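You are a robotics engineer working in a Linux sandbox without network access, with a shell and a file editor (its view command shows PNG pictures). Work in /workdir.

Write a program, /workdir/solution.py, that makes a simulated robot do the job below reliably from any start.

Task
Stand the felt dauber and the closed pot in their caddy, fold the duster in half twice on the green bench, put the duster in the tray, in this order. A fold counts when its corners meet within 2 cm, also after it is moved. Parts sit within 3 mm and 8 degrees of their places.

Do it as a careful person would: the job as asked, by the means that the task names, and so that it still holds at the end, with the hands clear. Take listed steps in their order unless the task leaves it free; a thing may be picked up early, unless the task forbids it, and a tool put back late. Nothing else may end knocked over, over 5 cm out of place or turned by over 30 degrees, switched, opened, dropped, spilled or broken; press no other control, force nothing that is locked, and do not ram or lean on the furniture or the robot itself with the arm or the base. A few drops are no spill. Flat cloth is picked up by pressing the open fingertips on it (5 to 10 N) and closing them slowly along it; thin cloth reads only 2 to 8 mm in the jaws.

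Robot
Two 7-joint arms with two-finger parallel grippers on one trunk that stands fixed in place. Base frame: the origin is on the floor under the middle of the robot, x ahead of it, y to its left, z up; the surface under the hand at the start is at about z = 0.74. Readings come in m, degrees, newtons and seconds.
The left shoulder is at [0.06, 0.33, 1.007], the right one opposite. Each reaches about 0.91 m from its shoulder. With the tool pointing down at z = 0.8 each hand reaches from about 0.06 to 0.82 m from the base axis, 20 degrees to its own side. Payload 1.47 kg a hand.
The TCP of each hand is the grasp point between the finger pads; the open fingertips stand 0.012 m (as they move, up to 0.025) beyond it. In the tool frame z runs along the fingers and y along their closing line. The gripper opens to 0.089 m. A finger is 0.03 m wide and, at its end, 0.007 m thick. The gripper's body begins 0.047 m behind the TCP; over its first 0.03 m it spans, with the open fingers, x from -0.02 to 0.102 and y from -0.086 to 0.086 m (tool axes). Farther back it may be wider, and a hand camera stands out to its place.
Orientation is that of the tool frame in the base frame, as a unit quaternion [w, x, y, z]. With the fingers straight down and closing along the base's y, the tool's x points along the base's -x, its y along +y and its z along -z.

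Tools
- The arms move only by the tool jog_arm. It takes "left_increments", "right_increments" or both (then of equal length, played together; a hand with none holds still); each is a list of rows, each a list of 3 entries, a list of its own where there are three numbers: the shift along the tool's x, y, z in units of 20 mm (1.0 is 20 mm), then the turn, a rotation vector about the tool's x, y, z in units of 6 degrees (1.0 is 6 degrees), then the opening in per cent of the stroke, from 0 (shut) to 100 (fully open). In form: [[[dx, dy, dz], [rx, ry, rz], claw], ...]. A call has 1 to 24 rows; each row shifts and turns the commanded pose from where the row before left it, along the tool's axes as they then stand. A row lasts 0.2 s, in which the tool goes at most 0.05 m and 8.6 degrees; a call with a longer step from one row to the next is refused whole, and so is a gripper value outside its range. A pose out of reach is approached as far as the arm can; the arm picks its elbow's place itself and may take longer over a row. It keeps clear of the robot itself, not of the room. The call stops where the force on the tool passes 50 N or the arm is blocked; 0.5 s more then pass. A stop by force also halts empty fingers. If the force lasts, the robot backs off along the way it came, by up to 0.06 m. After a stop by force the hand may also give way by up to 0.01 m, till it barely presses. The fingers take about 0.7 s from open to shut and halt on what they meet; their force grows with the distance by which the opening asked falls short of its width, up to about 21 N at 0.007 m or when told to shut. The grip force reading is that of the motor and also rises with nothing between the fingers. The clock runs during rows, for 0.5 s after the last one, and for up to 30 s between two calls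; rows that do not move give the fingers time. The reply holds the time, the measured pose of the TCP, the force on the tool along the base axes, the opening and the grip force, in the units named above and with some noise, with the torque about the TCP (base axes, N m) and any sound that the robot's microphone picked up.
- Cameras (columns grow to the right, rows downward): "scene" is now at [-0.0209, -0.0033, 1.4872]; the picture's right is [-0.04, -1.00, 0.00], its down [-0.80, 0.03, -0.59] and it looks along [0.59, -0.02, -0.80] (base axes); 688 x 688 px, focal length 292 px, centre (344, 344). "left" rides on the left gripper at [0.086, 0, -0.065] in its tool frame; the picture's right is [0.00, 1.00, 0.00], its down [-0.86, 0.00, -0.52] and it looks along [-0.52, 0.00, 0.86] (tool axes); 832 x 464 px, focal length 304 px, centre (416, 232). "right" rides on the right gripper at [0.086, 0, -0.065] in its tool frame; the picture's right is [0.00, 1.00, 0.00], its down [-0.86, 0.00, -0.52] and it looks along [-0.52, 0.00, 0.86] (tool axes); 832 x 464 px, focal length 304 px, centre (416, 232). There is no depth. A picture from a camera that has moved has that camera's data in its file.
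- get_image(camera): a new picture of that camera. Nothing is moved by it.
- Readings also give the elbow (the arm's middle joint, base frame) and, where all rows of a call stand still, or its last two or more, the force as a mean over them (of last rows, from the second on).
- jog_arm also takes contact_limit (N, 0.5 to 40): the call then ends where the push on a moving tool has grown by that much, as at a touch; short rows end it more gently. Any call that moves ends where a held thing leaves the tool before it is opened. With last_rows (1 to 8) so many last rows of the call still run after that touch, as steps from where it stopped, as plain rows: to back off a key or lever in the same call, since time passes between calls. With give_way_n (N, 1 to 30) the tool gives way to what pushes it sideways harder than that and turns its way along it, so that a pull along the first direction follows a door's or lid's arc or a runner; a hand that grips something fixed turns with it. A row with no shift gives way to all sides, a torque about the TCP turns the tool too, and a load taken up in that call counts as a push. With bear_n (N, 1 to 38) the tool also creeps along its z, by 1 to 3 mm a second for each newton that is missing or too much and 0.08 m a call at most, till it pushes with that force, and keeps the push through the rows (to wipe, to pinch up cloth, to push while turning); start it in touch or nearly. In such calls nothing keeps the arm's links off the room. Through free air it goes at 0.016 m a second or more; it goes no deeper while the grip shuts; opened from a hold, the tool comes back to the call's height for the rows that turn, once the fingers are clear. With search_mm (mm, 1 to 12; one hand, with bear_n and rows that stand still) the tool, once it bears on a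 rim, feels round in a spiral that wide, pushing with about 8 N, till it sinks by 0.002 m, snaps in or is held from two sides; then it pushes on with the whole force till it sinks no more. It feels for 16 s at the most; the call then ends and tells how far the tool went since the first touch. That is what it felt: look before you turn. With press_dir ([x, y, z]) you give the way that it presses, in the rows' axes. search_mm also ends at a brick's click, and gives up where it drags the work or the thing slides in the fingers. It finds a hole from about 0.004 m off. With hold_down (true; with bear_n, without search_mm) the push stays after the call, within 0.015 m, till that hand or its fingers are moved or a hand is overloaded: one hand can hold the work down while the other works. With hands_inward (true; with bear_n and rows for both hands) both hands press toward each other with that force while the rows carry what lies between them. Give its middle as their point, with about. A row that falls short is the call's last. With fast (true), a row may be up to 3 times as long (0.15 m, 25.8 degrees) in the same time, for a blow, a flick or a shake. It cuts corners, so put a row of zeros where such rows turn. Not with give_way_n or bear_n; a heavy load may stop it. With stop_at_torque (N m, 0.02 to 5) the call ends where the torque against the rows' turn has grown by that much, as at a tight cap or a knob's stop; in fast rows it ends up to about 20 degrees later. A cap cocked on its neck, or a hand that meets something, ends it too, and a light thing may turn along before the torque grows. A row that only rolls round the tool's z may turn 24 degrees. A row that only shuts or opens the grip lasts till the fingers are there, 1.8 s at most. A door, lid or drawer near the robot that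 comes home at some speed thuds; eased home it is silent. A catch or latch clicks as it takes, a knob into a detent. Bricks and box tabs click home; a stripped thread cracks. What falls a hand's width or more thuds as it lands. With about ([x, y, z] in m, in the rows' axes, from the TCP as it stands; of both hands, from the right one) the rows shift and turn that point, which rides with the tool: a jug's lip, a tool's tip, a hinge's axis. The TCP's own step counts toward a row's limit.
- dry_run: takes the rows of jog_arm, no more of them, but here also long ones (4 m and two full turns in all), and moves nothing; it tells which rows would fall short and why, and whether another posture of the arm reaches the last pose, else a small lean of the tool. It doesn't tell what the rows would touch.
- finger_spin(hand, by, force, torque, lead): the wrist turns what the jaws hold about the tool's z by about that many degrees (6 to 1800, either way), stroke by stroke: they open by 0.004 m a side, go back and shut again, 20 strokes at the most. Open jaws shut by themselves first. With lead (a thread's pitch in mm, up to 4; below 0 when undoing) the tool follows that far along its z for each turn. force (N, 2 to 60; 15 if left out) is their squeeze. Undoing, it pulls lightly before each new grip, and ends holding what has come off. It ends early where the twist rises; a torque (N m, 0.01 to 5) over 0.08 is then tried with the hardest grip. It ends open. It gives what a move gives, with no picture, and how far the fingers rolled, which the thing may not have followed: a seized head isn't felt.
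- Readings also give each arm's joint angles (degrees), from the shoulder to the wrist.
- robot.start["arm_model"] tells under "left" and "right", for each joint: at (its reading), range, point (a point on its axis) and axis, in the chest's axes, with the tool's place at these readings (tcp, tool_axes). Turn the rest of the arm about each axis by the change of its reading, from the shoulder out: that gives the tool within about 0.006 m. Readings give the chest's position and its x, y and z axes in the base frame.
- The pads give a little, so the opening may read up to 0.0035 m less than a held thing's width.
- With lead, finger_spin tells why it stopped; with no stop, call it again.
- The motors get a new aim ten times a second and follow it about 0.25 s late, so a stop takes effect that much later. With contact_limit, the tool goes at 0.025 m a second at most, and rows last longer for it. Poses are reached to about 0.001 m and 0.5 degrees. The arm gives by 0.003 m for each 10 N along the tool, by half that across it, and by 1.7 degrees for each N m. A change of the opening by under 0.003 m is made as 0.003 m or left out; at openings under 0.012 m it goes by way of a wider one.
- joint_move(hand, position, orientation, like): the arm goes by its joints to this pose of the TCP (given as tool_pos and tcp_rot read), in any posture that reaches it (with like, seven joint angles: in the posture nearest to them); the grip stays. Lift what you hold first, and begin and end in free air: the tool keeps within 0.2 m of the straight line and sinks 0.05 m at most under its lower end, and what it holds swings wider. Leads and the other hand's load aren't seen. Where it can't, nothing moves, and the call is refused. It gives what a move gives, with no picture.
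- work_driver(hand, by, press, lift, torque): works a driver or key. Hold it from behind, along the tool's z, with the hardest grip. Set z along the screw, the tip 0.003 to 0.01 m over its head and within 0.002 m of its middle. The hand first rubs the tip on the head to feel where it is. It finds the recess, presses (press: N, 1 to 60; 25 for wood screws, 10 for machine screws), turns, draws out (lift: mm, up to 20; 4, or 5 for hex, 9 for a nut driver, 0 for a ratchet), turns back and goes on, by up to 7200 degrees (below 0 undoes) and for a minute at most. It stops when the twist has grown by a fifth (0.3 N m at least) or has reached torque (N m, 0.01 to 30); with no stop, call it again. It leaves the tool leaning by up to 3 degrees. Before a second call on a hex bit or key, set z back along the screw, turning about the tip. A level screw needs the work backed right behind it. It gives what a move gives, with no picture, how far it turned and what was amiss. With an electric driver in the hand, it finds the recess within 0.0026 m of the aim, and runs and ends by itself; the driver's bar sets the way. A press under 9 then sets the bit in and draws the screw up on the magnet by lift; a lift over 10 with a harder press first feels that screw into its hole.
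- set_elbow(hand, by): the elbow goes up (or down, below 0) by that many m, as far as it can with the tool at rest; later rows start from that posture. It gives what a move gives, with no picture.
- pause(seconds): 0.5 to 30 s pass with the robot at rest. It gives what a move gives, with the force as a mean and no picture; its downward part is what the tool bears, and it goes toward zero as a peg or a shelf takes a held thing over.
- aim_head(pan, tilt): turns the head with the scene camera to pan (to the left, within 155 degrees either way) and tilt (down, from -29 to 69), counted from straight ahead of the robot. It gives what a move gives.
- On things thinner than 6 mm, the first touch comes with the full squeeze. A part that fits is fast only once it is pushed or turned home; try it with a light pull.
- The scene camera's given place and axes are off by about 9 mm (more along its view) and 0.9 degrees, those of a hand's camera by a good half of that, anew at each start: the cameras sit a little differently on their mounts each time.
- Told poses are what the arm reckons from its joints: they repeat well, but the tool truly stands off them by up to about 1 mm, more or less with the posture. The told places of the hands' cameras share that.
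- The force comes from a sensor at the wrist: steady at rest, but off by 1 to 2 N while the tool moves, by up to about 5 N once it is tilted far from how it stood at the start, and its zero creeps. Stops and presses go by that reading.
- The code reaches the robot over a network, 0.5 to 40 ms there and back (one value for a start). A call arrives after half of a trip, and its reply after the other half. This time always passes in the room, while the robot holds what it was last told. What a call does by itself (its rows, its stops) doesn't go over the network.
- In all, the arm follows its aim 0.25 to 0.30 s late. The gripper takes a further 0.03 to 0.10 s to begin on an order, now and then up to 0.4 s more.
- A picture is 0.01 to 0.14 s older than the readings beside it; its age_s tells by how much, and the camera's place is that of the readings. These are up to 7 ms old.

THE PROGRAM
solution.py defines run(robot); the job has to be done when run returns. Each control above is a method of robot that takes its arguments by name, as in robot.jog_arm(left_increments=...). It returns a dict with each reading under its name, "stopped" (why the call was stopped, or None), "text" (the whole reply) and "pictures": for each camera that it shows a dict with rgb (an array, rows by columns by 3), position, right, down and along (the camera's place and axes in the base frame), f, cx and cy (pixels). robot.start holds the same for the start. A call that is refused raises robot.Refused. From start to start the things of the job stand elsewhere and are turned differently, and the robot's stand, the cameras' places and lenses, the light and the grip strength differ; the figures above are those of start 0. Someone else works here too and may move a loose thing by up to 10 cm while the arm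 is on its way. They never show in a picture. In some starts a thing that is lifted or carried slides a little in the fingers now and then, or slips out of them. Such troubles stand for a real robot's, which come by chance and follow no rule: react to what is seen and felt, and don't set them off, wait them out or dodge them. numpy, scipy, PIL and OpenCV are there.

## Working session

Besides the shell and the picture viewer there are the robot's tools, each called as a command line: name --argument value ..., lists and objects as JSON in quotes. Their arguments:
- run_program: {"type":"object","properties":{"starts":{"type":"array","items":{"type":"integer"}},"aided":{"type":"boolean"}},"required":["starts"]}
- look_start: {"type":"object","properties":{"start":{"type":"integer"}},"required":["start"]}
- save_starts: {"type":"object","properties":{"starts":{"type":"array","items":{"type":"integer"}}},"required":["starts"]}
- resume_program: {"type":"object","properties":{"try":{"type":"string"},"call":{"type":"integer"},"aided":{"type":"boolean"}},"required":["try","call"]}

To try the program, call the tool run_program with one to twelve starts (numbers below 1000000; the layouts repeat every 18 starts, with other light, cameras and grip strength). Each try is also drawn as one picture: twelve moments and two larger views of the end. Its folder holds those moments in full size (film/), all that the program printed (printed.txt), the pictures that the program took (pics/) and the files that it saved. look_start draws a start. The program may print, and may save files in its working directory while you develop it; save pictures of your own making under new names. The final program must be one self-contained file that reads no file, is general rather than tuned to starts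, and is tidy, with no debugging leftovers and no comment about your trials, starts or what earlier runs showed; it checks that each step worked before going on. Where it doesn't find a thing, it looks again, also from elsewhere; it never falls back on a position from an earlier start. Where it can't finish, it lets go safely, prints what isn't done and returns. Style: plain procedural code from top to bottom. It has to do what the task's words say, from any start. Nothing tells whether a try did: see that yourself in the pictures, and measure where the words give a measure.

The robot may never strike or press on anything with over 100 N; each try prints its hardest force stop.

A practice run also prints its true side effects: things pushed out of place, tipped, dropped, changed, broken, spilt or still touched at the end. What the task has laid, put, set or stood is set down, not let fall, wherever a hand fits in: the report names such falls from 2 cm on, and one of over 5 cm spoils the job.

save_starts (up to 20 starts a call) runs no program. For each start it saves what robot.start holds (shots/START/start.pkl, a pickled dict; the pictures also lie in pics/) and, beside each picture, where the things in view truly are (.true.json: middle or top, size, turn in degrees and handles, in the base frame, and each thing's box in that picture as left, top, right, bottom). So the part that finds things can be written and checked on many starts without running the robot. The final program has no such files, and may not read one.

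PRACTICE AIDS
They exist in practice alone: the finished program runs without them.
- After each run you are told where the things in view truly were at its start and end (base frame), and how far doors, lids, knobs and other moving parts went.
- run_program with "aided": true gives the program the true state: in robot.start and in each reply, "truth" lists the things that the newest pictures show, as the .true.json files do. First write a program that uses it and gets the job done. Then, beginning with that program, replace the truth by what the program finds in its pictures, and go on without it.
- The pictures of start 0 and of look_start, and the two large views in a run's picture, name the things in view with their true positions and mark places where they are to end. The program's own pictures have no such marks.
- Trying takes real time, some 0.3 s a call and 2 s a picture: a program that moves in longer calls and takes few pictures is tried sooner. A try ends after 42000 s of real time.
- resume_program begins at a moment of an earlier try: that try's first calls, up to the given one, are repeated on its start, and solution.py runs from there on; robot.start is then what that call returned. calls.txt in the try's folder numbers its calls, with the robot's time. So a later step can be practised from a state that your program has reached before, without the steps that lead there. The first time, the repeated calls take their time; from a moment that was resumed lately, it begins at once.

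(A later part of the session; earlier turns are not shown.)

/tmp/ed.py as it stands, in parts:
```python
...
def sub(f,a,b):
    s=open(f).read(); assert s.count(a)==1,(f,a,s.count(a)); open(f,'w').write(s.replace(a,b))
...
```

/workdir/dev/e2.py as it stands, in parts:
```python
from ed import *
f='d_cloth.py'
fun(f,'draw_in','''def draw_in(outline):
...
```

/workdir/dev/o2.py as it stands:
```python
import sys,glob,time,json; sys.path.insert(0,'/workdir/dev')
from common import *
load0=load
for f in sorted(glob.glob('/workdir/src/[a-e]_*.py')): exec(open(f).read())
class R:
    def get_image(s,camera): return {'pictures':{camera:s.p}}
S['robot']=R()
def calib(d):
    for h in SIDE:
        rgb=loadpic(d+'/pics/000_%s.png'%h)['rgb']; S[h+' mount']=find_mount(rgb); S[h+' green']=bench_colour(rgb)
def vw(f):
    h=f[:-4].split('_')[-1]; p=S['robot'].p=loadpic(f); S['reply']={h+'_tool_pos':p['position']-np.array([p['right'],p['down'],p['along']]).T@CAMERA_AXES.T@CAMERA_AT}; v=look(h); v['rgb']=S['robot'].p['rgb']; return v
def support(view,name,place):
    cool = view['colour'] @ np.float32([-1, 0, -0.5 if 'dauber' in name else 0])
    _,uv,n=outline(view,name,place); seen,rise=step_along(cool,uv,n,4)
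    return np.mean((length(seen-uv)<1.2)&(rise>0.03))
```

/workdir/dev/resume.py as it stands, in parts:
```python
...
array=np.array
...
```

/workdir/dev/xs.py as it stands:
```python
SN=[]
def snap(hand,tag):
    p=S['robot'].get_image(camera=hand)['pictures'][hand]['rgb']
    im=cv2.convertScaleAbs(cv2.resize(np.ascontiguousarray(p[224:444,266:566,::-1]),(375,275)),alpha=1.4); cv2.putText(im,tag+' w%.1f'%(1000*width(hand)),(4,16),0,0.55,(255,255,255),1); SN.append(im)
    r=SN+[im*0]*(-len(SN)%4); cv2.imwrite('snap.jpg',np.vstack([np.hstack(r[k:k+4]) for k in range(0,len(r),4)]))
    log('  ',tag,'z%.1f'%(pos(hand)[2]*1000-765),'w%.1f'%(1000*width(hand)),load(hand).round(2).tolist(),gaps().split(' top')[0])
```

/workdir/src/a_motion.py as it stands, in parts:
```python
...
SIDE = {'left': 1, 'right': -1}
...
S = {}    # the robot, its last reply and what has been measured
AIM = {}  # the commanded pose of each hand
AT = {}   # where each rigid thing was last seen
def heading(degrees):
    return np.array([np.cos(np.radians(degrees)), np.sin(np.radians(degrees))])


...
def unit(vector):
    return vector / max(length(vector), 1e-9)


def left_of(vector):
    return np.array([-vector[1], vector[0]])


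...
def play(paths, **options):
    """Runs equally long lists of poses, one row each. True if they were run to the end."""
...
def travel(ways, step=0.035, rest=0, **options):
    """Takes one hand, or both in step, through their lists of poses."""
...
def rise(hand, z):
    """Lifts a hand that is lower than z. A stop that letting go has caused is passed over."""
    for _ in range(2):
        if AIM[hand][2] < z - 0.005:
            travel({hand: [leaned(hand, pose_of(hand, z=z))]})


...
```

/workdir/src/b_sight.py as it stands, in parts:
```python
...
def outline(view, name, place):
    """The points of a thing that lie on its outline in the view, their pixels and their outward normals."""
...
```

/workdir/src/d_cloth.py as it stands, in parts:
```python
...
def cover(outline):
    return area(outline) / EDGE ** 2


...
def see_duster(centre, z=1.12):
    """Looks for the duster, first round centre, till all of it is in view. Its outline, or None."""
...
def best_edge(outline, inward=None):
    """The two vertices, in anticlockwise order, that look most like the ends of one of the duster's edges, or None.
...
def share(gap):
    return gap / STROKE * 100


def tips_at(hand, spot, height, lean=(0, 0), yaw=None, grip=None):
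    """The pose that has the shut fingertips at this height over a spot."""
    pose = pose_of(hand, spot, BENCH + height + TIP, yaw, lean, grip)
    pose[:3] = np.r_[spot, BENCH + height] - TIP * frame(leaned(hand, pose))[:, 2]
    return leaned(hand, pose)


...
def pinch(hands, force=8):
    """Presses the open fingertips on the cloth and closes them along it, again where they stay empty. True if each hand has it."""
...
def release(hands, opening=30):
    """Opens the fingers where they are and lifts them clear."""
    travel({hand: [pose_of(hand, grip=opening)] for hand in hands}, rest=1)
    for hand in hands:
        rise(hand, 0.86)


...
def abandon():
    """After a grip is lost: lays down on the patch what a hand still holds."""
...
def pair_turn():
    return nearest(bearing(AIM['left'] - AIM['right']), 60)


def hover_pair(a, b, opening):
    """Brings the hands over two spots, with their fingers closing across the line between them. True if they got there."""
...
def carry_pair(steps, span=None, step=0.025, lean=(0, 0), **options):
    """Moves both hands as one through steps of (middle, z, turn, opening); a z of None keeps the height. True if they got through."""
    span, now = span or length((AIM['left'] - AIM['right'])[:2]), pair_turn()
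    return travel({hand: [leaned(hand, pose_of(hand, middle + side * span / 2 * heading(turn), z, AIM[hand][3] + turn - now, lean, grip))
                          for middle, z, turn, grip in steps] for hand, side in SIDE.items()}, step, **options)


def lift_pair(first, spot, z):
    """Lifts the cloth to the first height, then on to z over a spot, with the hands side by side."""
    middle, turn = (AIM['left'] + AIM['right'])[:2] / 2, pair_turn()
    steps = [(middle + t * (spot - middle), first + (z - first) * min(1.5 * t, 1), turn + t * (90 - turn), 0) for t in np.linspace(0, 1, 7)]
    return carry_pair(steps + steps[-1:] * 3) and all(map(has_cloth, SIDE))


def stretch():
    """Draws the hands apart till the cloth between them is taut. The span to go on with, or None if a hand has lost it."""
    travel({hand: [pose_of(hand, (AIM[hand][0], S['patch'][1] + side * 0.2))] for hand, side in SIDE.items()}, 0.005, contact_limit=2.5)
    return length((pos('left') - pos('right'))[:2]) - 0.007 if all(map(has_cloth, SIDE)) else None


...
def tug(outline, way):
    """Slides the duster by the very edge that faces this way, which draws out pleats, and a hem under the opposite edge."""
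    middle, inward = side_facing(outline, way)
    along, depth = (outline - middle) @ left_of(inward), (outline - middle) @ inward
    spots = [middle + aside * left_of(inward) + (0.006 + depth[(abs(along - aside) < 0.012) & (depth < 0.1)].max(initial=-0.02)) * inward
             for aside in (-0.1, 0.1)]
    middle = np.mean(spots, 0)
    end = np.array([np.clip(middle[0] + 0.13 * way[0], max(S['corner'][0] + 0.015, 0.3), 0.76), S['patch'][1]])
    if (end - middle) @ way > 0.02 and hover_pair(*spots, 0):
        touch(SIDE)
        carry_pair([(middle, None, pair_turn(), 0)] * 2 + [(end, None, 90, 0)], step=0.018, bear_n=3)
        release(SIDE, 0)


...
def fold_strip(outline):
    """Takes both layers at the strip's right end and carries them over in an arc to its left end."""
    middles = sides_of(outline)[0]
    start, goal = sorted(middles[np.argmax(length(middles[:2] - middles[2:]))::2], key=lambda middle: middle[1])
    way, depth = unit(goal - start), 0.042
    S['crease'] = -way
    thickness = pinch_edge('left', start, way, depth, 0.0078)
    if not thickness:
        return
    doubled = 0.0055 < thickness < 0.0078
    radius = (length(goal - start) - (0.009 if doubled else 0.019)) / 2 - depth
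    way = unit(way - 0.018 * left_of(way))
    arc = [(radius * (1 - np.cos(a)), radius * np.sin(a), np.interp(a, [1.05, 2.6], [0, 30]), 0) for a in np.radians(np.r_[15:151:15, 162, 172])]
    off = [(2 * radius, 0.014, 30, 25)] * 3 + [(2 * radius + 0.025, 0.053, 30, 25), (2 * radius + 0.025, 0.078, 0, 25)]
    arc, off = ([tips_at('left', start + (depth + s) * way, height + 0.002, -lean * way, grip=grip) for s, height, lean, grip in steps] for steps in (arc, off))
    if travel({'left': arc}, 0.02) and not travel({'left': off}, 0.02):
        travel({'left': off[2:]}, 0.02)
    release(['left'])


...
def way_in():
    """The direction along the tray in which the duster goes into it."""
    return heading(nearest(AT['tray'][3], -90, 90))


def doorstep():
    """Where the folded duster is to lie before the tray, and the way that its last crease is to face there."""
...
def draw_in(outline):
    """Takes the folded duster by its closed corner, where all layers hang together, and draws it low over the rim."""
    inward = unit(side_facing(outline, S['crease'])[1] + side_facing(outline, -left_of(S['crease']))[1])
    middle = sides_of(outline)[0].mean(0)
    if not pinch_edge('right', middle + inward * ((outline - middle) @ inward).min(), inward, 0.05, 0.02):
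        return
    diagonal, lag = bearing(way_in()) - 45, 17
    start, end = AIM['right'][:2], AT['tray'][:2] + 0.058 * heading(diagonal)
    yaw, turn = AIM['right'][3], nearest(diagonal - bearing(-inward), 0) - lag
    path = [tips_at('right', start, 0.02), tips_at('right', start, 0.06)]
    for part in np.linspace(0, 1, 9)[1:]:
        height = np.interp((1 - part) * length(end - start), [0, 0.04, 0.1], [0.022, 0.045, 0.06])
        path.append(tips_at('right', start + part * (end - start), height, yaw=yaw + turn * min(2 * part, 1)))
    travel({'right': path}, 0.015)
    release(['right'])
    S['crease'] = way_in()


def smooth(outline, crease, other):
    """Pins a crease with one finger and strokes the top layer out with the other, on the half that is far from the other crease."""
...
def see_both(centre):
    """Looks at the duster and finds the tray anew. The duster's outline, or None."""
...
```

View /workdir/dev/v.jpg

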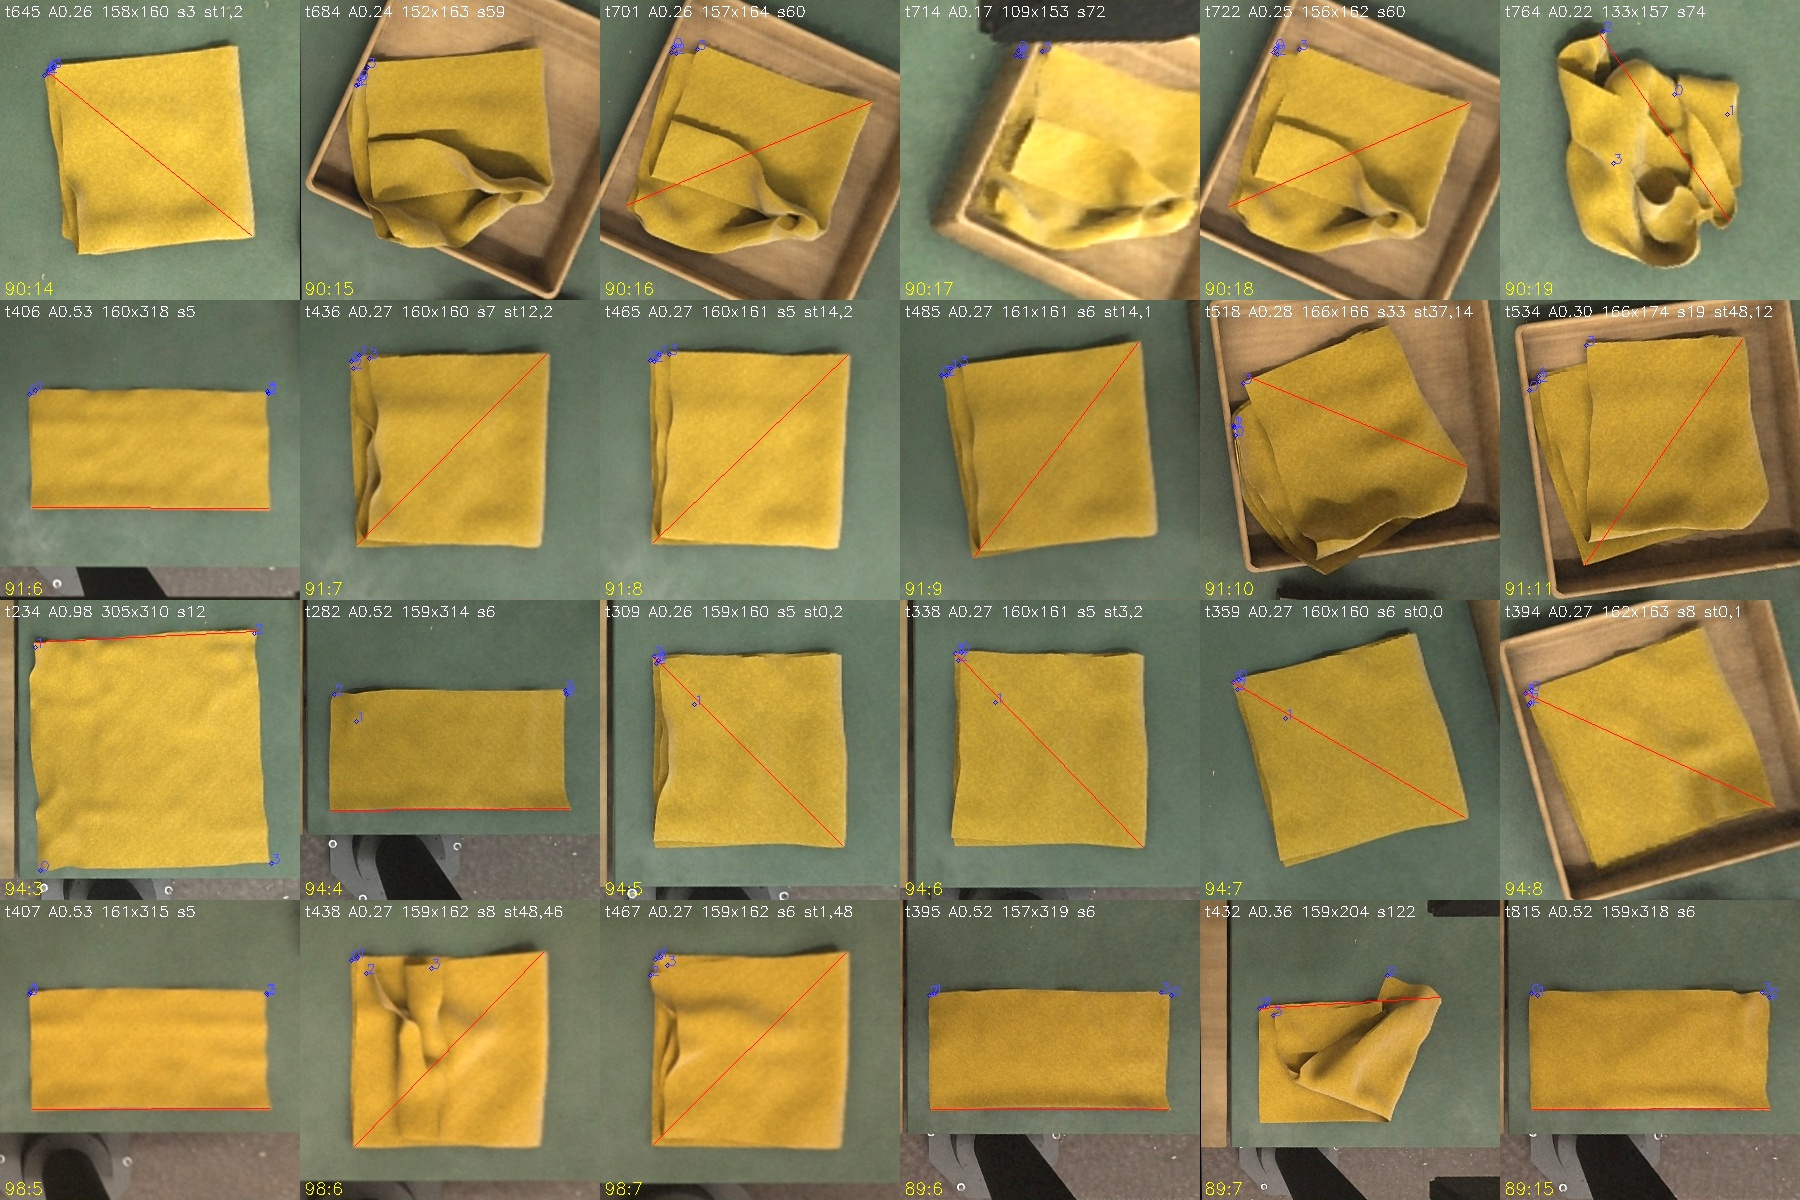

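```bash
cd /workdir; cat dev/of.py; python3 dev/of.py 087
```

```text
# of.py RUN.. : offsets of the corners of squares: (outward, toward open edge A, z), bottom to top where known
from o2 import *
import pickle
def rel(D):
    m,_=sides_of(D['outline']); C=np.array(D['truth']['own_corners']); cr=D['S'].get('crease',np.array([0,-1.]))
    e,inw=side_facing(D['outline'],cr); out=inw; ac=left_of(-inw)
    P=np.c_[(C[:,:2]-e)@out,(C[:,:2]-e)@ac,C[:,2]-0.74]*1000
    return P
for r in sys.argv[1:]:
  for f in sorted(glob.glob('/workdir/runs/%s*/data.pkl'%r)):
    DD=pickle.load(open(f,'rb')); order=None
    for k,D in enumerate(DD):
        C=np.array(D['truth']['own_corners']); o=D['outline']
        if lies_as(o,EDGE,EDGE/2,0.01):
            i=np.argsort(-C[:,1]); L=sorted(i[:2],key=lambda j:C[j,2]); R=sorted(i[2:],key=lambda j:-C[j,2]); order=L+R; n=0
        elif order and lies_as(o,0.165,0.16,0.022):
            P=rel(D)[order]; g=max(length(a-b) for a in P for b in P); n+=1
            if n<9: print(f.split('/')[3].replace('start',''),k,'g%2.0f'%g,' '.join('(%3.0f %3.0f %2.0f)'%tuple(p) for p in P),'%.0fx%.0f'%tuple(1000*np.sort(length(sides_of(o)[0][:2]-sides_of(o)[0][2:]))))
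087_86 5 g11 (154  69  4) (151  71  9) (158  76 11) (150  74 10) 155x159
087_86 6 g 8 (154  71  1) (153  72  4) (159  77  4) (153  77  6) 157x160
087_86 7 g 9 (156  71  1) (154  72  4) (160  78  5) (154  77  6) 158x160
087_86 8 g13 (162  73  8) (160  72 12) (163  77 13) (151  78 12) 161x162
087_87 8 g21 (154  71  1) (159  71  3) (161  78  4) (140  78  4) 159x161
087_87 9 g18 (154  72  1) (159  73  3) (161  79  3) (143  78  4) 160x161
087_87 10 g16 (155  71  1) (159  72  3) (160  78  3) (144  78  4) 160x161
087_87 11 g20 (161  73  6) (159  71 10) (159  76 11) (141  75  9) 161x162
087_87 12 g13 (155  76  5) (155  74 12) (155  78 13) (143  76  9) 161x161
087_87 13 g12 (150  77  5) (151  75 13) (150  80 16) (140  77 10) 160x161
087_87 14 g15 (149  77  5) (149  76 17) (148  79 20) (140  77 12) 160x162
087_88 6 g14 (155  74  1) (151  73  3) (159  78  4) (150  73 13) 158x159
087_88 7 g11 (156  75  1) (152  74  3) (160  79  4) (152  76 11) 158x160
087_88 8 g11 (155  76  1) (152  74  3) (160  79  4) (152  77 11) 158x160
087_88 9 g15 (161  81 11) (157  77 10) (160  76 11) (148  75 15) 162x164
087_88 10 g18 (161  80  6) (157  76 10) (159  75 11) (148  73 15) 162x163
087_89 16 g27 (149  73  1) (142  69  1) (168  76  3) (154  61 17) 160x168
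087_89 17 g27 (149  73  1) (142  70  1) (168  76  1) (162  61  4) 160x168
087_89 18 g27 (148  74  1) (141  70  1) (167  78  1) (160  67  4) 160x168
087_89 19 g25 (165  71  7) (159  69  6) (168  79 27) (156  81 18) 167x176
087_89 20 g21 (166  69  7) (159  68  6) (177  78  9) (157  80 15) 167x177
087_89 21 g21 (161  70  7) (155  69  6) (173  80  8) (153  81 15) 167x173
087_89 22 g18 (161  69  7) (154  69  6) (168  79  7) (154  79 18) 167x169
087_90 12 g20 (158  72  1) (161  68  1) (158  70  7) (148  77 13) 158x161
087_90 13 g11 (155  76  1) (159  72  1) (156  75  3) (152  76  9) 157x159
087_90 14 g13 (156  75  1) (160  71  1) (156  74  3) (152  78  9) 158x160
087_91 7 g16 (161  74  1) (154  79  2) (146  76  6) (159  68  2) 160x160
087_91 8 g18 (163  72  1) (155  77  2) (147  77  7) (159  71  2) 160x161
087_91 9 g18 (164  73  1) (156  78  2) (148  79  7) (160  72  2) 161x161
087_91 10 g53 (154  54 42) (152  63 38) (127  90 14) (152  61 38) 166x166
087_91 11 g60 (174  63 18) (165  72 12) (120  88 11) (165  68 13) 166x174
087_91 12 g48 (170  66 18) (167  70 17) (128  88 12) (167  66 18) 164x170
087_91 13 g40 (161  65 23) (159  68 23) (128  86 12) (160  64 25) 165x165
087_91 14 g38 (158  66 23) (157  69 23) (129  85 12) (158  65 26) 165x165
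087_92 7 g16 (160  70  1) (159  75  1) (152  78  2) (145  73  4) 160x161
087_92 8 g16 (159  71  1) (158  76  1) (151  79  2) (144  75  4) 160x161
087_92 9 g16 (161  70  1) (160  75  1) (154  78  2) (145  74  4) 160x161
087_92 10 g22 (165  74  6) (165  77  6) (151  79  8) (144  78  9) 161x167
087_92 11 g22 (166  75  6) (165  78  6) (152  80  8) (144  79  9) 161x167
087_93 6 g25 (156  69  1) (157  74  3) (139  65 17) (141  69 21) 158x159
087_93 7 g12 (156  70  1) (158  75  1) (154  74 12) (151  74 10) 159x159
087_93 8 g12 (157  70  1) (158  74  1) (154  74 12) (151  74 10) 159x159
087_93 9 g12 (153  78 23) (152  81 23) (148  76 24) (144  80 16) 164x164
087_93 10 g19 (163  77  7) (160  80 10) (151  74 21) (145  77 13) 162x164
087_93 11 g19 (160  76  7) (158  80 10) (151  74 20) (143  75 14) 161x163
087_94 5 g52 (158  72  1) (126  37  1) (160  78  1) (156  75  4) 159x160
087_94 6 g53 (158  72  1) (127  38  1) (160  78  1) (155  80  2) 160x161
087_94 7 g52 (158  72  1) (126  39  1) (160  79  1) (155  80  2) 160x160
087_94 8 g13 (161  72  8) (164  70  6) (162  80  8) (156  81  8) 162x163
087_96 7 g11 (158  70  1) (160  73  2) (163  79  1) (160  71  7) 161x164
087_96 8 g12 (158  69  1) (161  73  2) (164  79  1) (159  72  6) 162x164
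087_96 9 g13 (159  69  1) (161  73  2) (166  80  1) (160  73  6) 161x166
087_96 10 g12 (165  69  6) (165  72  6) (163  81  6) (156  77 11) 163x164
087_98 6 g70 (162  75  4) (157  77  8) (150  64 27) ( 96  68 27) 159x162
087_98 7 g18 (161  75  4) (157  78  7) (165  62  8) (151  70  4) 159x162
```

```bash
cd /workdir; ls runs | sed 's/_start.*//' | uniq -c | awk '$1>3{printf "%s:%s ",$2,$1}'; echo; for r in 063 064 065 066 067 068 069 070 071 072 073 087; do python3 dev/ls.py $r 2>/dev/null | grep -o 'PE(d42[^)]*) F2 \[[^]]*\]\( pat \[[^]]*\]\)\?' | sed "s/^/$r /; s/PE(d42 //; s/\[[0-9]*:/[/g"; done | sort -k2.2,2n
```

```text
007:4 032:6 033:4 037:6 062:6 063:12 071:12 073:12 087:12 
063 w6.5) F2 [.26 g20] pat [.26 g16]
063 w6.7) F2 [.26 g15] pat [.26 g15]
063 w7.2) F2 [.26 g10] pat [.26 g9]
063 w7.3) F2 [.26 g11] pat [.26 g8]
063 w8.2) F2 [.26 g35] pat [.26 g39]
067 w8.4>7.6) F2 [.28 g29] pat [.29 g30]
068 w8.4>7.6) F2 [.28 g21] pat [.28 g21]
069 w8.4>7.3) F2 [.26 g30] pat [.28 g18]
070 w3.7>3.7) F2 [.26 g55] pat [.27 g24]
071 w2.0>2.0) F2 [.25 g99 s48,26] pat [.26]
071 w4.5>4.5) F2 [.26 g43 s40,22] pat [.27 g31 s10,12]
071 w6.3>6.3) F2 [.26 g20 s10,5] pat [.26 g16 s2,4]
071 w7.2>7.2) F2 [.26 g14 s1,14] pat [.26 g12 s0,12]
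071 w7.5>7.5) F2 [.27 g18 s4,1] pat [.28 g17 s0,12]
071 w7.6>7.6) F2 [.26 g25 s24,6] pat [.26 g12 s3,13]
073 w12.0>12.0) F2 [.36]
073 w2.3>2.3) F2 [.26 g65 s26,8] pat [.27 g13 s1,7]
073 w2.4>2.4) F2 [.27 g53 s48,20] pat [.26 g23 s14,11]
073 w4.4>4.4) F2 [.27 g26 s25,8] pat [.26 g11 s1,1]
073 w6.0>6.0) F2 [.26 g12 s8,1] pat [.26 g12 s7,1]
073 w6.7>6.7) F2 [.26 g34 s2,10] pat [.27 g23 s9,14]
073 w6.7>6.7) F2 [.27 g10 s8,2] pat [.27 g10 s10,2]
073 w6.8>6.8) F2 [.27 g21 s9,6] pat [.28 g17 s2,5]
073 w7.0>7.0) F2 [.27 g10 s2,8] pat [.28 g11 s0,8]
087 w12.8>12.5) F2 [.36]
087 w5.0>5.0) F2 [.27 g16 s0,1] pat [.27 g16 s1,1]
087 w5.3>5.3) F2 [.27 g21 s18,2] pat [.27 g18 s14,2]
087 w5.6>5.6) F2 [.26 g14 s8,1] pat [.26 g11 s6,2]
087 w6.4>6.4) F2 [.28 g27 s22,6] pat [.28 g27 s0,18]
087 w6.7>6.7) F2 [.26 g20 s10,2] pat [.26 g11 s1,2]
087 w7.2>7.2) F2 [.26 g52 s0,2] pat [.27 g53 s3,2]
087 w7.6>7.6) F2 [.26 g11 s0,2] pat [.26 g8 s0,2]
087 w7.6>7.6) F2 [.28 g11 s5,2] pat [.28 g12 s0,1]
087 w8.1>3.2) F2 [.27]
087 w8.1>4.5) F2 [.26 g25 s20,8] pat [.26 g12 s5,3]
087 w8.4>3.2) F2 [.27 g70 s48,46] pat [.27 g18 s1,48]
087 w8.5>3.7) F2 [.27 g16 s12,2] pat [.27 g18 s14,2]
```

```bash
cd /workdir; cp -r src src_bak5; cat dev/ed.py; cd src; cat > ../dev/e1.py <<'EOF'
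from ed import *
sub('d_cloth.py', "(0.006 + depth[", "(0.002 + depth[")
sub('d_cloth.py', "(0.009 if doubled else 0.019)", "(0.004 if doubled else 0.013)")
sub('d_cloth.py', """    start, end = AIM['right'][:2], AT['tray'][:2] + 0.058 * heading(diagonal)
""", """    start, end = AIM['right'][:2], AT['tray'][:2] + 0.056 * heading(diagonal) + 0.01 * way_in()
""")
sub('d_cloth.py', """    travel({'right': path}, 0.015)
    release(['right'])
""", """    travel({'right': path}, 0.015)
    outward = heading(diagonal - lag)
    for s, height in ((0.015, 0.022), (0.03, 0.06)):
        travel({'right': [tips_at('right', end + s * outward, height, grip=45)]}, 0.015, rest=3)
    rise('right', 0.86)
""")
EOF
PYTHONPATH=../dev python3 ../dev/e1.py; cd ..; cat > dev/x24.py <<'EOF'
def experiment():
    o=see_duster(S['patch'])
    tug(o,S['hem']); o=see_duster(S['patch'])
EOF
python3 dev/resume.py 087_start85 6 x24.py
```

```text
import re
def sub(f,a,b):
    s=open(f).read(); assert s.count(a)==1,(f,a,s.count(a)); open(f,'w').write(s.replace(a,b))
def fun(f,name,new):
    s=open(f).read(); m=re.search(r'^def %s\(.*?(?=^\n\n|\Z)'%name,s,re.S|re.M); assert m,name
    open(f,'w').write(s[:m.start()]+new.lstrip('\n')+s[m.end():])
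['208 372.9 s get_image\n']
```

resume_program --try "087_start85" --call 208 --aided true

```text
start 85: the program ran to its end; ended at 405 s after 21 calls; force stops 0; side effects: none; picture: runs/088_start85/film.png
truly, at the start (base frame, m): caddy middle [0.362, -0.253, 0.748], turned -96.0 degrees; turned pot middle [0.344, -0.102, 0.759], turned 115.0 degrees; turned lid middle [0.254, -0.158, 0.756], turned -43.0 degrees; felt dauber middle [0.276, -0.242, 0.767], turned -179.0 degrees; duster middle [0.339, 0.118, 0.756], its own corners [[0.386, 0.134, 0.741], [0.436, 0.073, 0.763], [0.235, 0.087, 0.741], [0.288, 0.209, 0.741]], 29% lying open; green bench top [0.54, -0.32, 0.74], turned -180.0 degrees; tray top [0.554, -0.174, 0.745], turned -108.0 degrees; vane wheel middle [0.478, -0.43, 0.763], turned -90.0 degrees; maple pillar middle [0.312, -0.373, 0.822], turned -90.0 degrees; maple pillar middle [0.312, -0.421, 0.822], turned -90.0 degrees; red candle middle [0.258, -0.373, 0.78], turned -90.0 degrees; red candle middle [0.258, -0.421, 0.78], turned -90.0 degrees; pillar rack middle [0.285, -0.445, 0.752], turned -90.0 degrees; tray middle [0.554, -0.174, 0.755], turned -108.0 degrees; pyramid base middle [0.445, -0.64, 0.755], turned -90.0 degrees; candle pyramid leaflet middle [0.729, -0.64, 0.873], turned -90.0 degrees
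truly, at the end (base frame, m): caddy middle [0.364, -0.252, 0.748], turned -96.0 degrees; turned pot middle [0.367, -0.224, 0.763], turned 115.0 degrees; turned lid middle [0.367, -0.224, 0.79], turned -43.0 degrees; felt dauber middle [0.359, -0.295, 0.771], turned -180.0 degrees; duster middle [0.406, 0.143, 0.741], its own corners [[0.298, -0.016, 0.741], [0.297, 0.295, 0.741], [0.544, 0.299, 0.741], [0.552, -0.012, 0.741]], 81% lying open; green bench top [0.54, -0.32, 0.74], turned -180.0 degrees; tray top [0.554, -0.174, 0.745], turned -108.0 degrees; maple pillar middle [0.312, -0.517, 0.822], turned -90.0 degrees; maple pillar middle [0.312, -0.469, 0.822], turned -90.0 degrees; maple pillar middle [0.312, -0.421, 0.822], turned -90.0 degrees; pyramid base middle [0.445, -0.64, 0.755], turned -90.0 degrees; maple pillar middle [0.312, -0.373, 0.822], turned -90.0 degrees; turned tree middle [0.258, -0.596, 0.783], turned -90.0 degrees; red candle middle [0.258, -0.517, 0.78], turned -90.0 degrees; turned tree middle [0.258, -0.643, 0.783], turned -90.0 degrees; vane wheel middle [0.478, -0.43, 0.763], turned -90.0 degrees
truly, parts that move: postal carton right wall turns from 90 (shut) to 0 (open) degrees: 2 at the start, 2 to 2 on the way, 2 at the end; postal carton back wall turns from 90 (shut) to 0 (open) degrees: 178 at the start, 178 to 178 on the way, 178 at the end; postal carton back top flap turns from 90 (shut) to 0 (open) degrees: 0 at the start, 0 to 0 on the way, 0 at the end; postal carton back bottom flap turns from 90 (shut) to 0 (open) degrees: 0 at the start, 0 to 0 on the way, 0 at the end
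```

```bash
cd /workdir; cat runs/088*/log.txt | cut -c1-200; cat > dev/x25.py <<'EOF'
def experiment():
    o=see_duster(doorstep()[0]+[0,0.01],0.97)
    draw_in(o); o=see_both(AT['tray'][:2])
EOF
python3 dev/resume.py 087_start90 14 x25.py;python3 dev/resume.py 087_start91 9 x25.py
```

```text
t375 T A0.82 252x312 s7 
t395 TUG  
t405 T A0.82 254x310 s5 
['351 644.7 s get_image\n']
['269 484.8 s get_image\n']
```

```bash
cd /workdir; cat > dev/x26.py <<'EOF'
def spread(outline, a, b, top_only):
    inward = left_of(unit(outline[b[0]] - outline[a[0]]))
    deep, opening, force = (0.013, 45, 6) if top_only else (0.005, 55, 8) if cover(outline) < 0.5 else (0.026, 45, 8)
    if not (hover_pair(*[outline[i] + 0.029 * halving + deep * inward for i, _, halving in (a, b)], opening) and pinch(SIDE, force)):
        return release(SIDE)
    way = heading(0 if inward @ left_of(heading(pair_turn())) > 0 else 180)
    end = np.array([0.615 if way[0] > 0 else np.clip(S['corner'][0] + 0.15, 0.44, 0.48), S['patch'][1]])
    span = lift_pair(0.82, end - 0.26 * way, 1.06) and stretch()
    slope, landing = ([(end + s * way, z, 90, 0) for s, z in steps] for steps in (
        ((-0.27, 1.04), (-0.24, 0.99), (-0.12, 0.895)), ((-0.01, 0.815), (0.008, 0.81), (0, 0.774))))
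    if not (span and carry_pair(slope, span) and carry_pair(landing, span, 0.018, 25 * way)):
        return abandon()
    snap('left','landed')
    carry_pair([(end + 0.01 * way, 0.771, 90, 0)], span, 0.018)
    snap('left','upright')
    carry_pair([(end + (0.01 + g/2) * way, None, 90, share(g)) for g in np.r_[0,0,0,np.linspace(0,0.065,10),0.065]], span, bear_n=5)
    snap('left','opened')
    for hand in SIDE: rise(hand,0.86)
    S['hem'] = way
def experiment():
    o=see_duster(S['patch'])
    for _ in range(3):
        spread(o,*best_edge(o),False); o=see_duster(S['patch'])
EOF
cat dev/xs.py dev/x26.py > dev/x26b.py; cat dev/sn.py; python3 dev/resume.py 087_start85 6 x26b.py
```

```text
import sys,glob,cv2,numpy as np
d=glob.glob('/workdir/runs/%s_*'%sys.argv[1])[0]
ims=[cv2.imread(d+'/'+n) for n in ('snap.jpg','dbg.jpg')]; ims=[cv2.resize(i,(1500,i.shape[0]*1500//i.shape[1])) for i in ims if i is not None]
cv2.imwrite('/workdir/dev/v.jpg',np.vstack(ims))
['208 372.9 s get_image\n']
```

resume_program --try "087_start85" --call 208 --aided true

```text
start 85: the program ran to its end; ended at 524 s after 81 calls; force stops 0; side effects: none; picture: runs/089_start85/film.png
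truly, at the start (base frame, m): caddy middle [0.362, -0.253, 0.748], turned -96.0 degrees; turned pot middle [0.344, -0.102, 0.759], turned 115.0 degrees; turned lid middle [0.254, -0.158, 0.756], turned -43.0 degrees; felt dauber middle [0.276, -0.242, 0.767], turned -179.0 degrees; duster middle [0.339, 0.118, 0.756], its own corners [[0.386, 0.134, 0.741], [0.436, 0.073, 0.763], [0.235, 0.087, 0.741], [0.288, 0.209, 0.741]], 29% lying open; green bench top [0.54, -0.32, 0.74], turned -180.0 degrees; tray top [0.554, -0.174, 0.745], turned -108.0 degrees; vane wheel middle [0.478, -0.43, 0.763], turned -90.0 degrees; maple pillar middle [0.312, -0.373, 0.822], turned -90.0 degrees; maple pillar middle [0.312, -0.421, 0.822], turned -90.0 degrees; red candle middle [0.258, -0.373, 0.78], turned -90.0 degrees; red candle middle [0.258, -0.421, 0.78], turned -90.0 degrees; pillar rack middle [0.285, -0.445, 0.752], turned -90.0 degrees; tray middle [0.554, -0.174, 0.755], turned -108.0 degrees; pyramid base middle [0.445, -0.64, 0.755], turned -90.0 degrees; candle pyramid leaflet middle [0.729, -0.64, 0.873], turned -90.0 degrees
truly, at the end (base frame, m): caddy middle [0.364, -0.252, 0.748], turned -96.0 degrees; turned pot middle [0.367, -0.224, 0.763], turned 115.0 degrees; turned lid middle [0.367, -0.224, 0.79], turned -43.0 degrees; felt dauber middle [0.359, -0.295, 0.771], turned -180.0 degrees; duster middle [0.571, 0.138, 0.742], its own corners [[0.427, -0.029, 0.741], [0.431, 0.277, 0.741], [0.711, 0.296, 0.741], [0.721, -0.01, 0.741]], 94% lying open; green bench top [0.54, -0.32, 0.74], turned -180.0 degrees; tray top [0.554, -0.174, 0.745], turned -108.0 degrees; maple pillar middle [0.312, -0.517, 0.822], turned -90.0 degrees; maple pillar middle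 [0.312, -0.469, 0.822], turned -90.0 degrees; maple pillar middle [0.312, -0.421, 0.822], turned -90.0 degrees; pyramid base middle [0.445, -0.64, 0.755], turned -90.0 degrees; maple pillar middle [0.312, -0.373, 0.822], turned -90.0 degrees; turned tree middle [0.258, -0.596, 0.783], turned -90.0 degrees; red candle middle [0.258, -0.517, 0.78], turned -90.0 degrees; turned tree middle [0.258, -0.643, 0.783], turned -90.0 degrees; vane wheel middle [0.478, -0.43, 0.763], turned -90.0 degrees
truly, parts that move: postal carton back top flap turns from 90 (shut) to 0 (open) degrees: 0 at the start, 0 to 0 on the way, 0 at the end; postal carton back wall turns from 90 (shut) to 0 (open) degrees: 178 at the start, 178 to 178 on the way, 178 at the end; postal carton back bottom flap turns from 90 (shut) to 0 (open) degrees: 0 at the start, 0 to 0 on the way, 0 at the end
```

```bash
cd /workdir; cat runs/089*/log.txt | cut -c1-120; python3 dev/sn.py 089
```

```text
t375 T A0.82 253x312 s8 
t402   span 269 [1.9, 1.9]
t408    landed z8.7 w1.9 [[-0.6, -0.6, 0.6], [0.08, -0.02, 0.04]] gap 255,257
t409    upright z6.2 w1.9 [[-0.3, -0.3, -0.1], [0.05, -0.08, 0.0]] gap 253,257
t413    opened z-3.9 w64.8 [[-1.5, -0.1, 3.7], [0.05, -0.07, 0.01]] gap 261,281
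t426 T A0.89 268x317 s14 
t451   span 270 [1.9, 1.9]
t457    landed z9.2 w1.9 [[0.0, 0.3, -0.3], [-0.06, 0.0, 0.03]] gap 237,260
t458    upright z5.9 w1.9 [[-0.5, -0.1, 0.0], [0.03, -0.06, 0.0]] gap 239,256
t462    opened z5.6 w65.1 [[-0.5, -0.3, -0.1], [0.04, -0.08, 0.0]] gap 254,263
t473 T A0.87 264x316 s138 
t500   span 265 [1.9, 1.9]
t506    landed z9.8 w1.9 [[-0.5, -0.7, 0.8], [0.1, 0.01, 0.04]] gap 238,259
t507    upright z6.7 w1.9 [[-0.2, -0.2, 0.1], [0.04, -0.06, 0.0]] gap 235,256
t511    opened z3.1 w65.1 [[-0.3, -0.1, 0.0], [0.02, -0.05, 0.0]] gap 281,295
t524 T A0.97 294x317 s14 
```

View /workdir/dev/v.jpg

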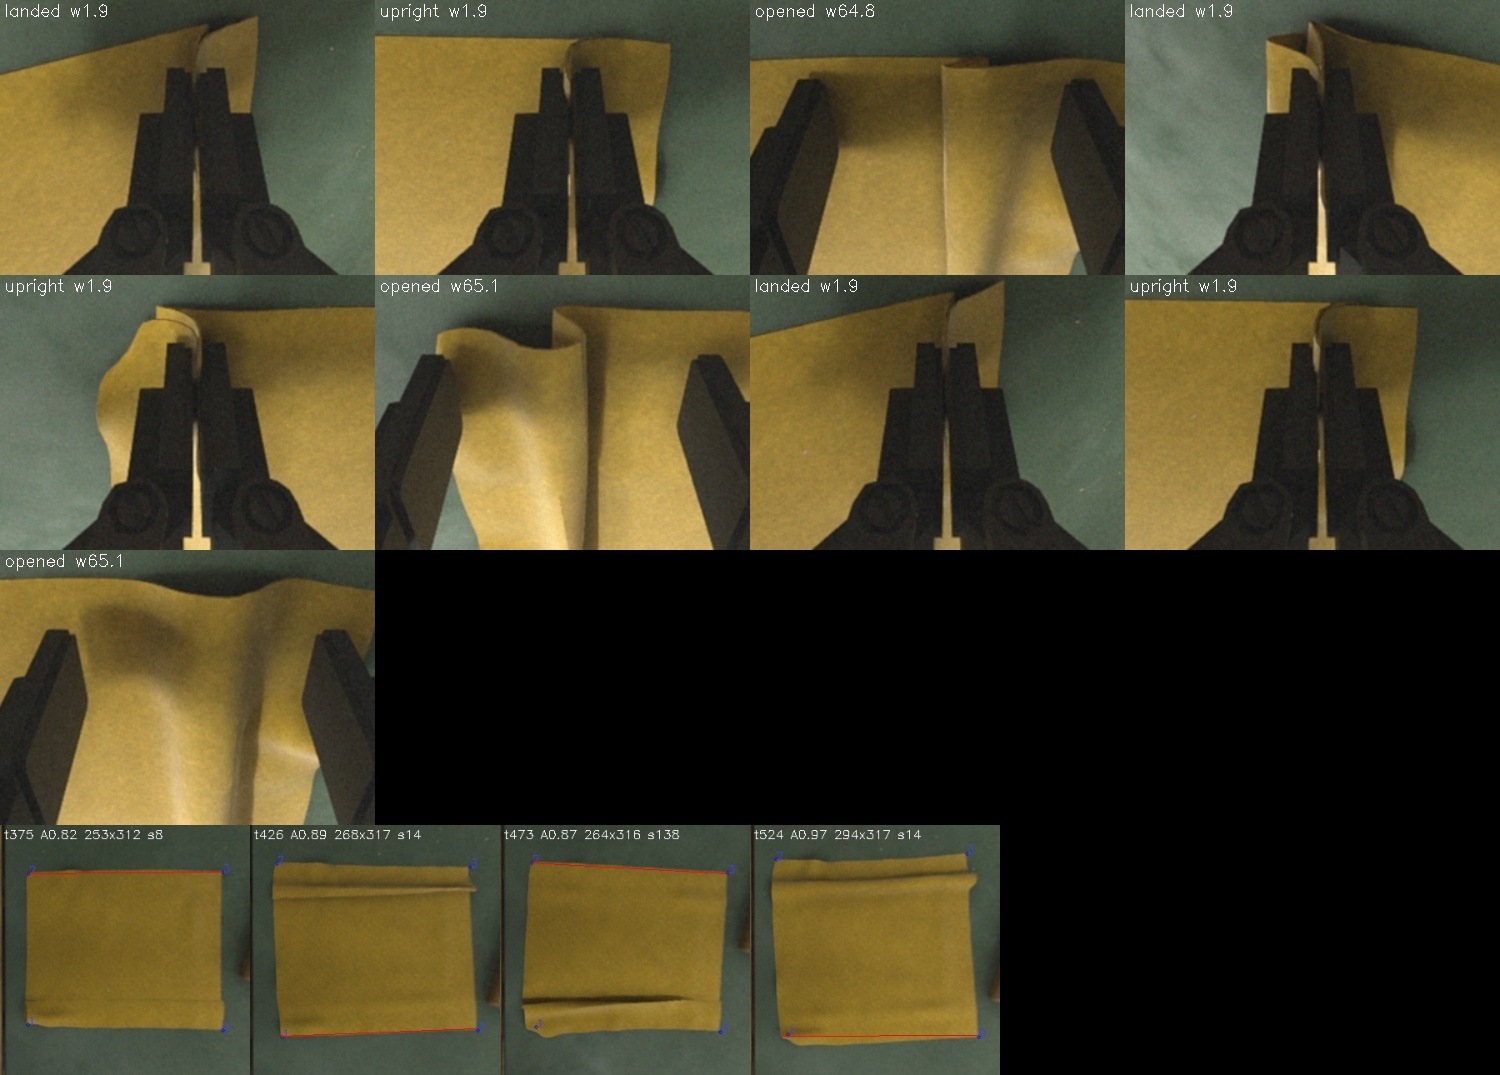

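```bash
cd /workdir; python3 - <<'EOF'
s=open('dev/x26.py').read()
a=s.index("    snap('left','landed')"); b=s.index("    for hand in SIDE: rise")
s=s[:a]+"""    carry_pair([(end + 0.01 * way, 0.769, 90, 0)], span, 0.018)
    play({hand: [AIM[hand]] * 6 for hand in SIDE}, bear_n=8)
    snap('left','upright')
    carry_pair([(end + (0.01 + g/2) * way, None, 90, share(g)) for g in np.r_[0,0,np.linspace(0,0.06,12),0.06]], span, bear_n=8)
    snap('left','opened')
"""+s[b:]
open('dev/x26.py','w').write(s)
EOF
cat dev/xs.py dev/x26.py > dev/x26b.py; python3 dev/resume.py 087_start85 6 x26b.py
```

```text
['208 372.9 s get_image\n']
```

resume_program --try "087_start85" --call 208 --aided true

```text
start 85: the program ran to its end; ended at 536 s after 81 calls; force stops 0; side effects: none; picture: runs/090_start85/film.png
truly, at the start (base frame, m): caddy middle [0.362, -0.253, 0.748], turned -96.0 degrees; turned pot middle [0.344, -0.102, 0.759], turned 115.0 degrees; turned lid middle [0.254, -0.158, 0.756], turned -43.0 degrees; felt dauber middle [0.276, -0.242, 0.767], turned -179.0 degrees; duster middle [0.339, 0.118, 0.756], its own corners [[0.386, 0.134, 0.741], [0.436, 0.073, 0.763], [0.235, 0.087, 0.741], [0.288, 0.209, 0.741]], 29% lying open; green bench top [0.54, -0.32, 0.74], turned -180.0 degrees; tray top [0.554, -0.174, 0.745], turned -108.0 degrees; vane wheel middle [0.478, -0.43, 0.763], turned -90.0 degrees; maple pillar middle [0.312, -0.373, 0.822], turned -90.0 degrees; maple pillar middle [0.312, -0.421, 0.822], turned -90.0 degrees; red candle middle [0.258, -0.373, 0.78], turned -90.0 degrees; red candle middle [0.258, -0.421, 0.78], turned -90.0 degrees; pillar rack middle [0.285, -0.445, 0.752], turned -90.0 degrees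; tray middle [0.554, -0.174, 0.755], turned -108.0 degrees; pyramid base middle [0.445, -0.64, 0.755], turned -90.0 degrees; candle pyramid leaflet middle [0.729, -0.64, 0.873], turned -90.0 degrees
truly, at the end (base frame, m): caddy middle [0.364, -0.252, 0.748], turned -96.0 degrees; turned pot middle [0.367, -0.224, 0.763], turned 115.0 degrees; turned lid middle [0.367, -0.224, 0.79], turned -43.0 degrees; felt dauber middle [0.359, -0.295, 0.771], turned -180.0 degrees; duster middle [0.561, 0.14, 0.742], its own corners [[0.406, -0.02, 0.741], [0.422, 0.284, 0.741], [0.712, 0.295, 0.741], [0.716, -0.014, 0.741]], 99% lying open; green bench top [0.54, -0.32, 0.74], turned -180.0 degrees; tray top [0.554, -0.174, 0.745], turned -108.0 degrees; maple pillar middle [0.312, -0.517, 0.822], turned -90.0 degrees; maple pillar middle [0.312, -0.469, 0.822], turned -90.0 degrees; maple pillar middle [0.312, -0.421, 0.822], turned -90.0 degrees; pyramid base middle [0.445, -0.64, 0.755], turned -90.0 degrees; maple pillar middle [0.312, -0.373, 0.822], turned -90.0 degrees; turned tree middle [0.258, -0.596, 0.783], turned -90.0 degrees; red candle middle [0.258, -0.517, 0.78], turned -90.0 degrees; turned tree middle [0.258, -0.643, 0.783], turned -90.0 degrees; vane wheel middle [0.478, -0.43, 0.763], turned -90.0 degrees
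truly, parts that move: postal carton back top flap turns from 90 (shut) to 0 (open) degrees: 0 at the start, 0 to 0 on the way, 0 at the end; postal carton back wall turns from 90 (shut) to 0 (open) degrees: 178 at the start, 178 to 178 on the way, 178 at the end; postal carton back bottom flap turns from 90 (shut) to 0 (open) degrees: 0 at the start, 0 to 0 on the way, 0 at the end
```

```bash
cd /workdir; cat runs/090*/log.txt | cut -c1-120; python3 dev/sn.py 090
```

```text
t375 T A0.82 253x312 s8 
t402   span 270 [1.9, 1.9]
t411    upright z1.4 w1.9 [[-2.8, -0.2, 9.3], [0.04, -0.1, 0.02]] gap 252,258
t415    opened z-2.9 w60.8 [[-2.6, 0.2, 7.9], [0.03, 0.04, 0.0]] gap 303,307
t428 T A1.00 305x315 s8 
t458   span 269 [1.9, 1.9]
t467    upright z1.5 w1.9 [[-2.5, 0.5, 9.7], [0.05, 0.13, 0.0]] gap 240,257
t471    opened z-3.1 w60.8 [[0.8, 1.0, 7.3], [0.03, -0.04, -0.03]] gap 289,299
t483 T A1.01 307x316 s11 
t509   span 267 [1.9, 1.9]
t518    upright z1.6 w1.9 [[-2.3, -0.3, 7.8], [0.06, -0.05, 0.01]] gap 236,257
t522    opened z-3.2 w60.5 [[-1.6, -0.2, 6.9], [0.06, 0.08, 0.01]] gap 289,304
t536 T A1.01 307x315 s9 
```

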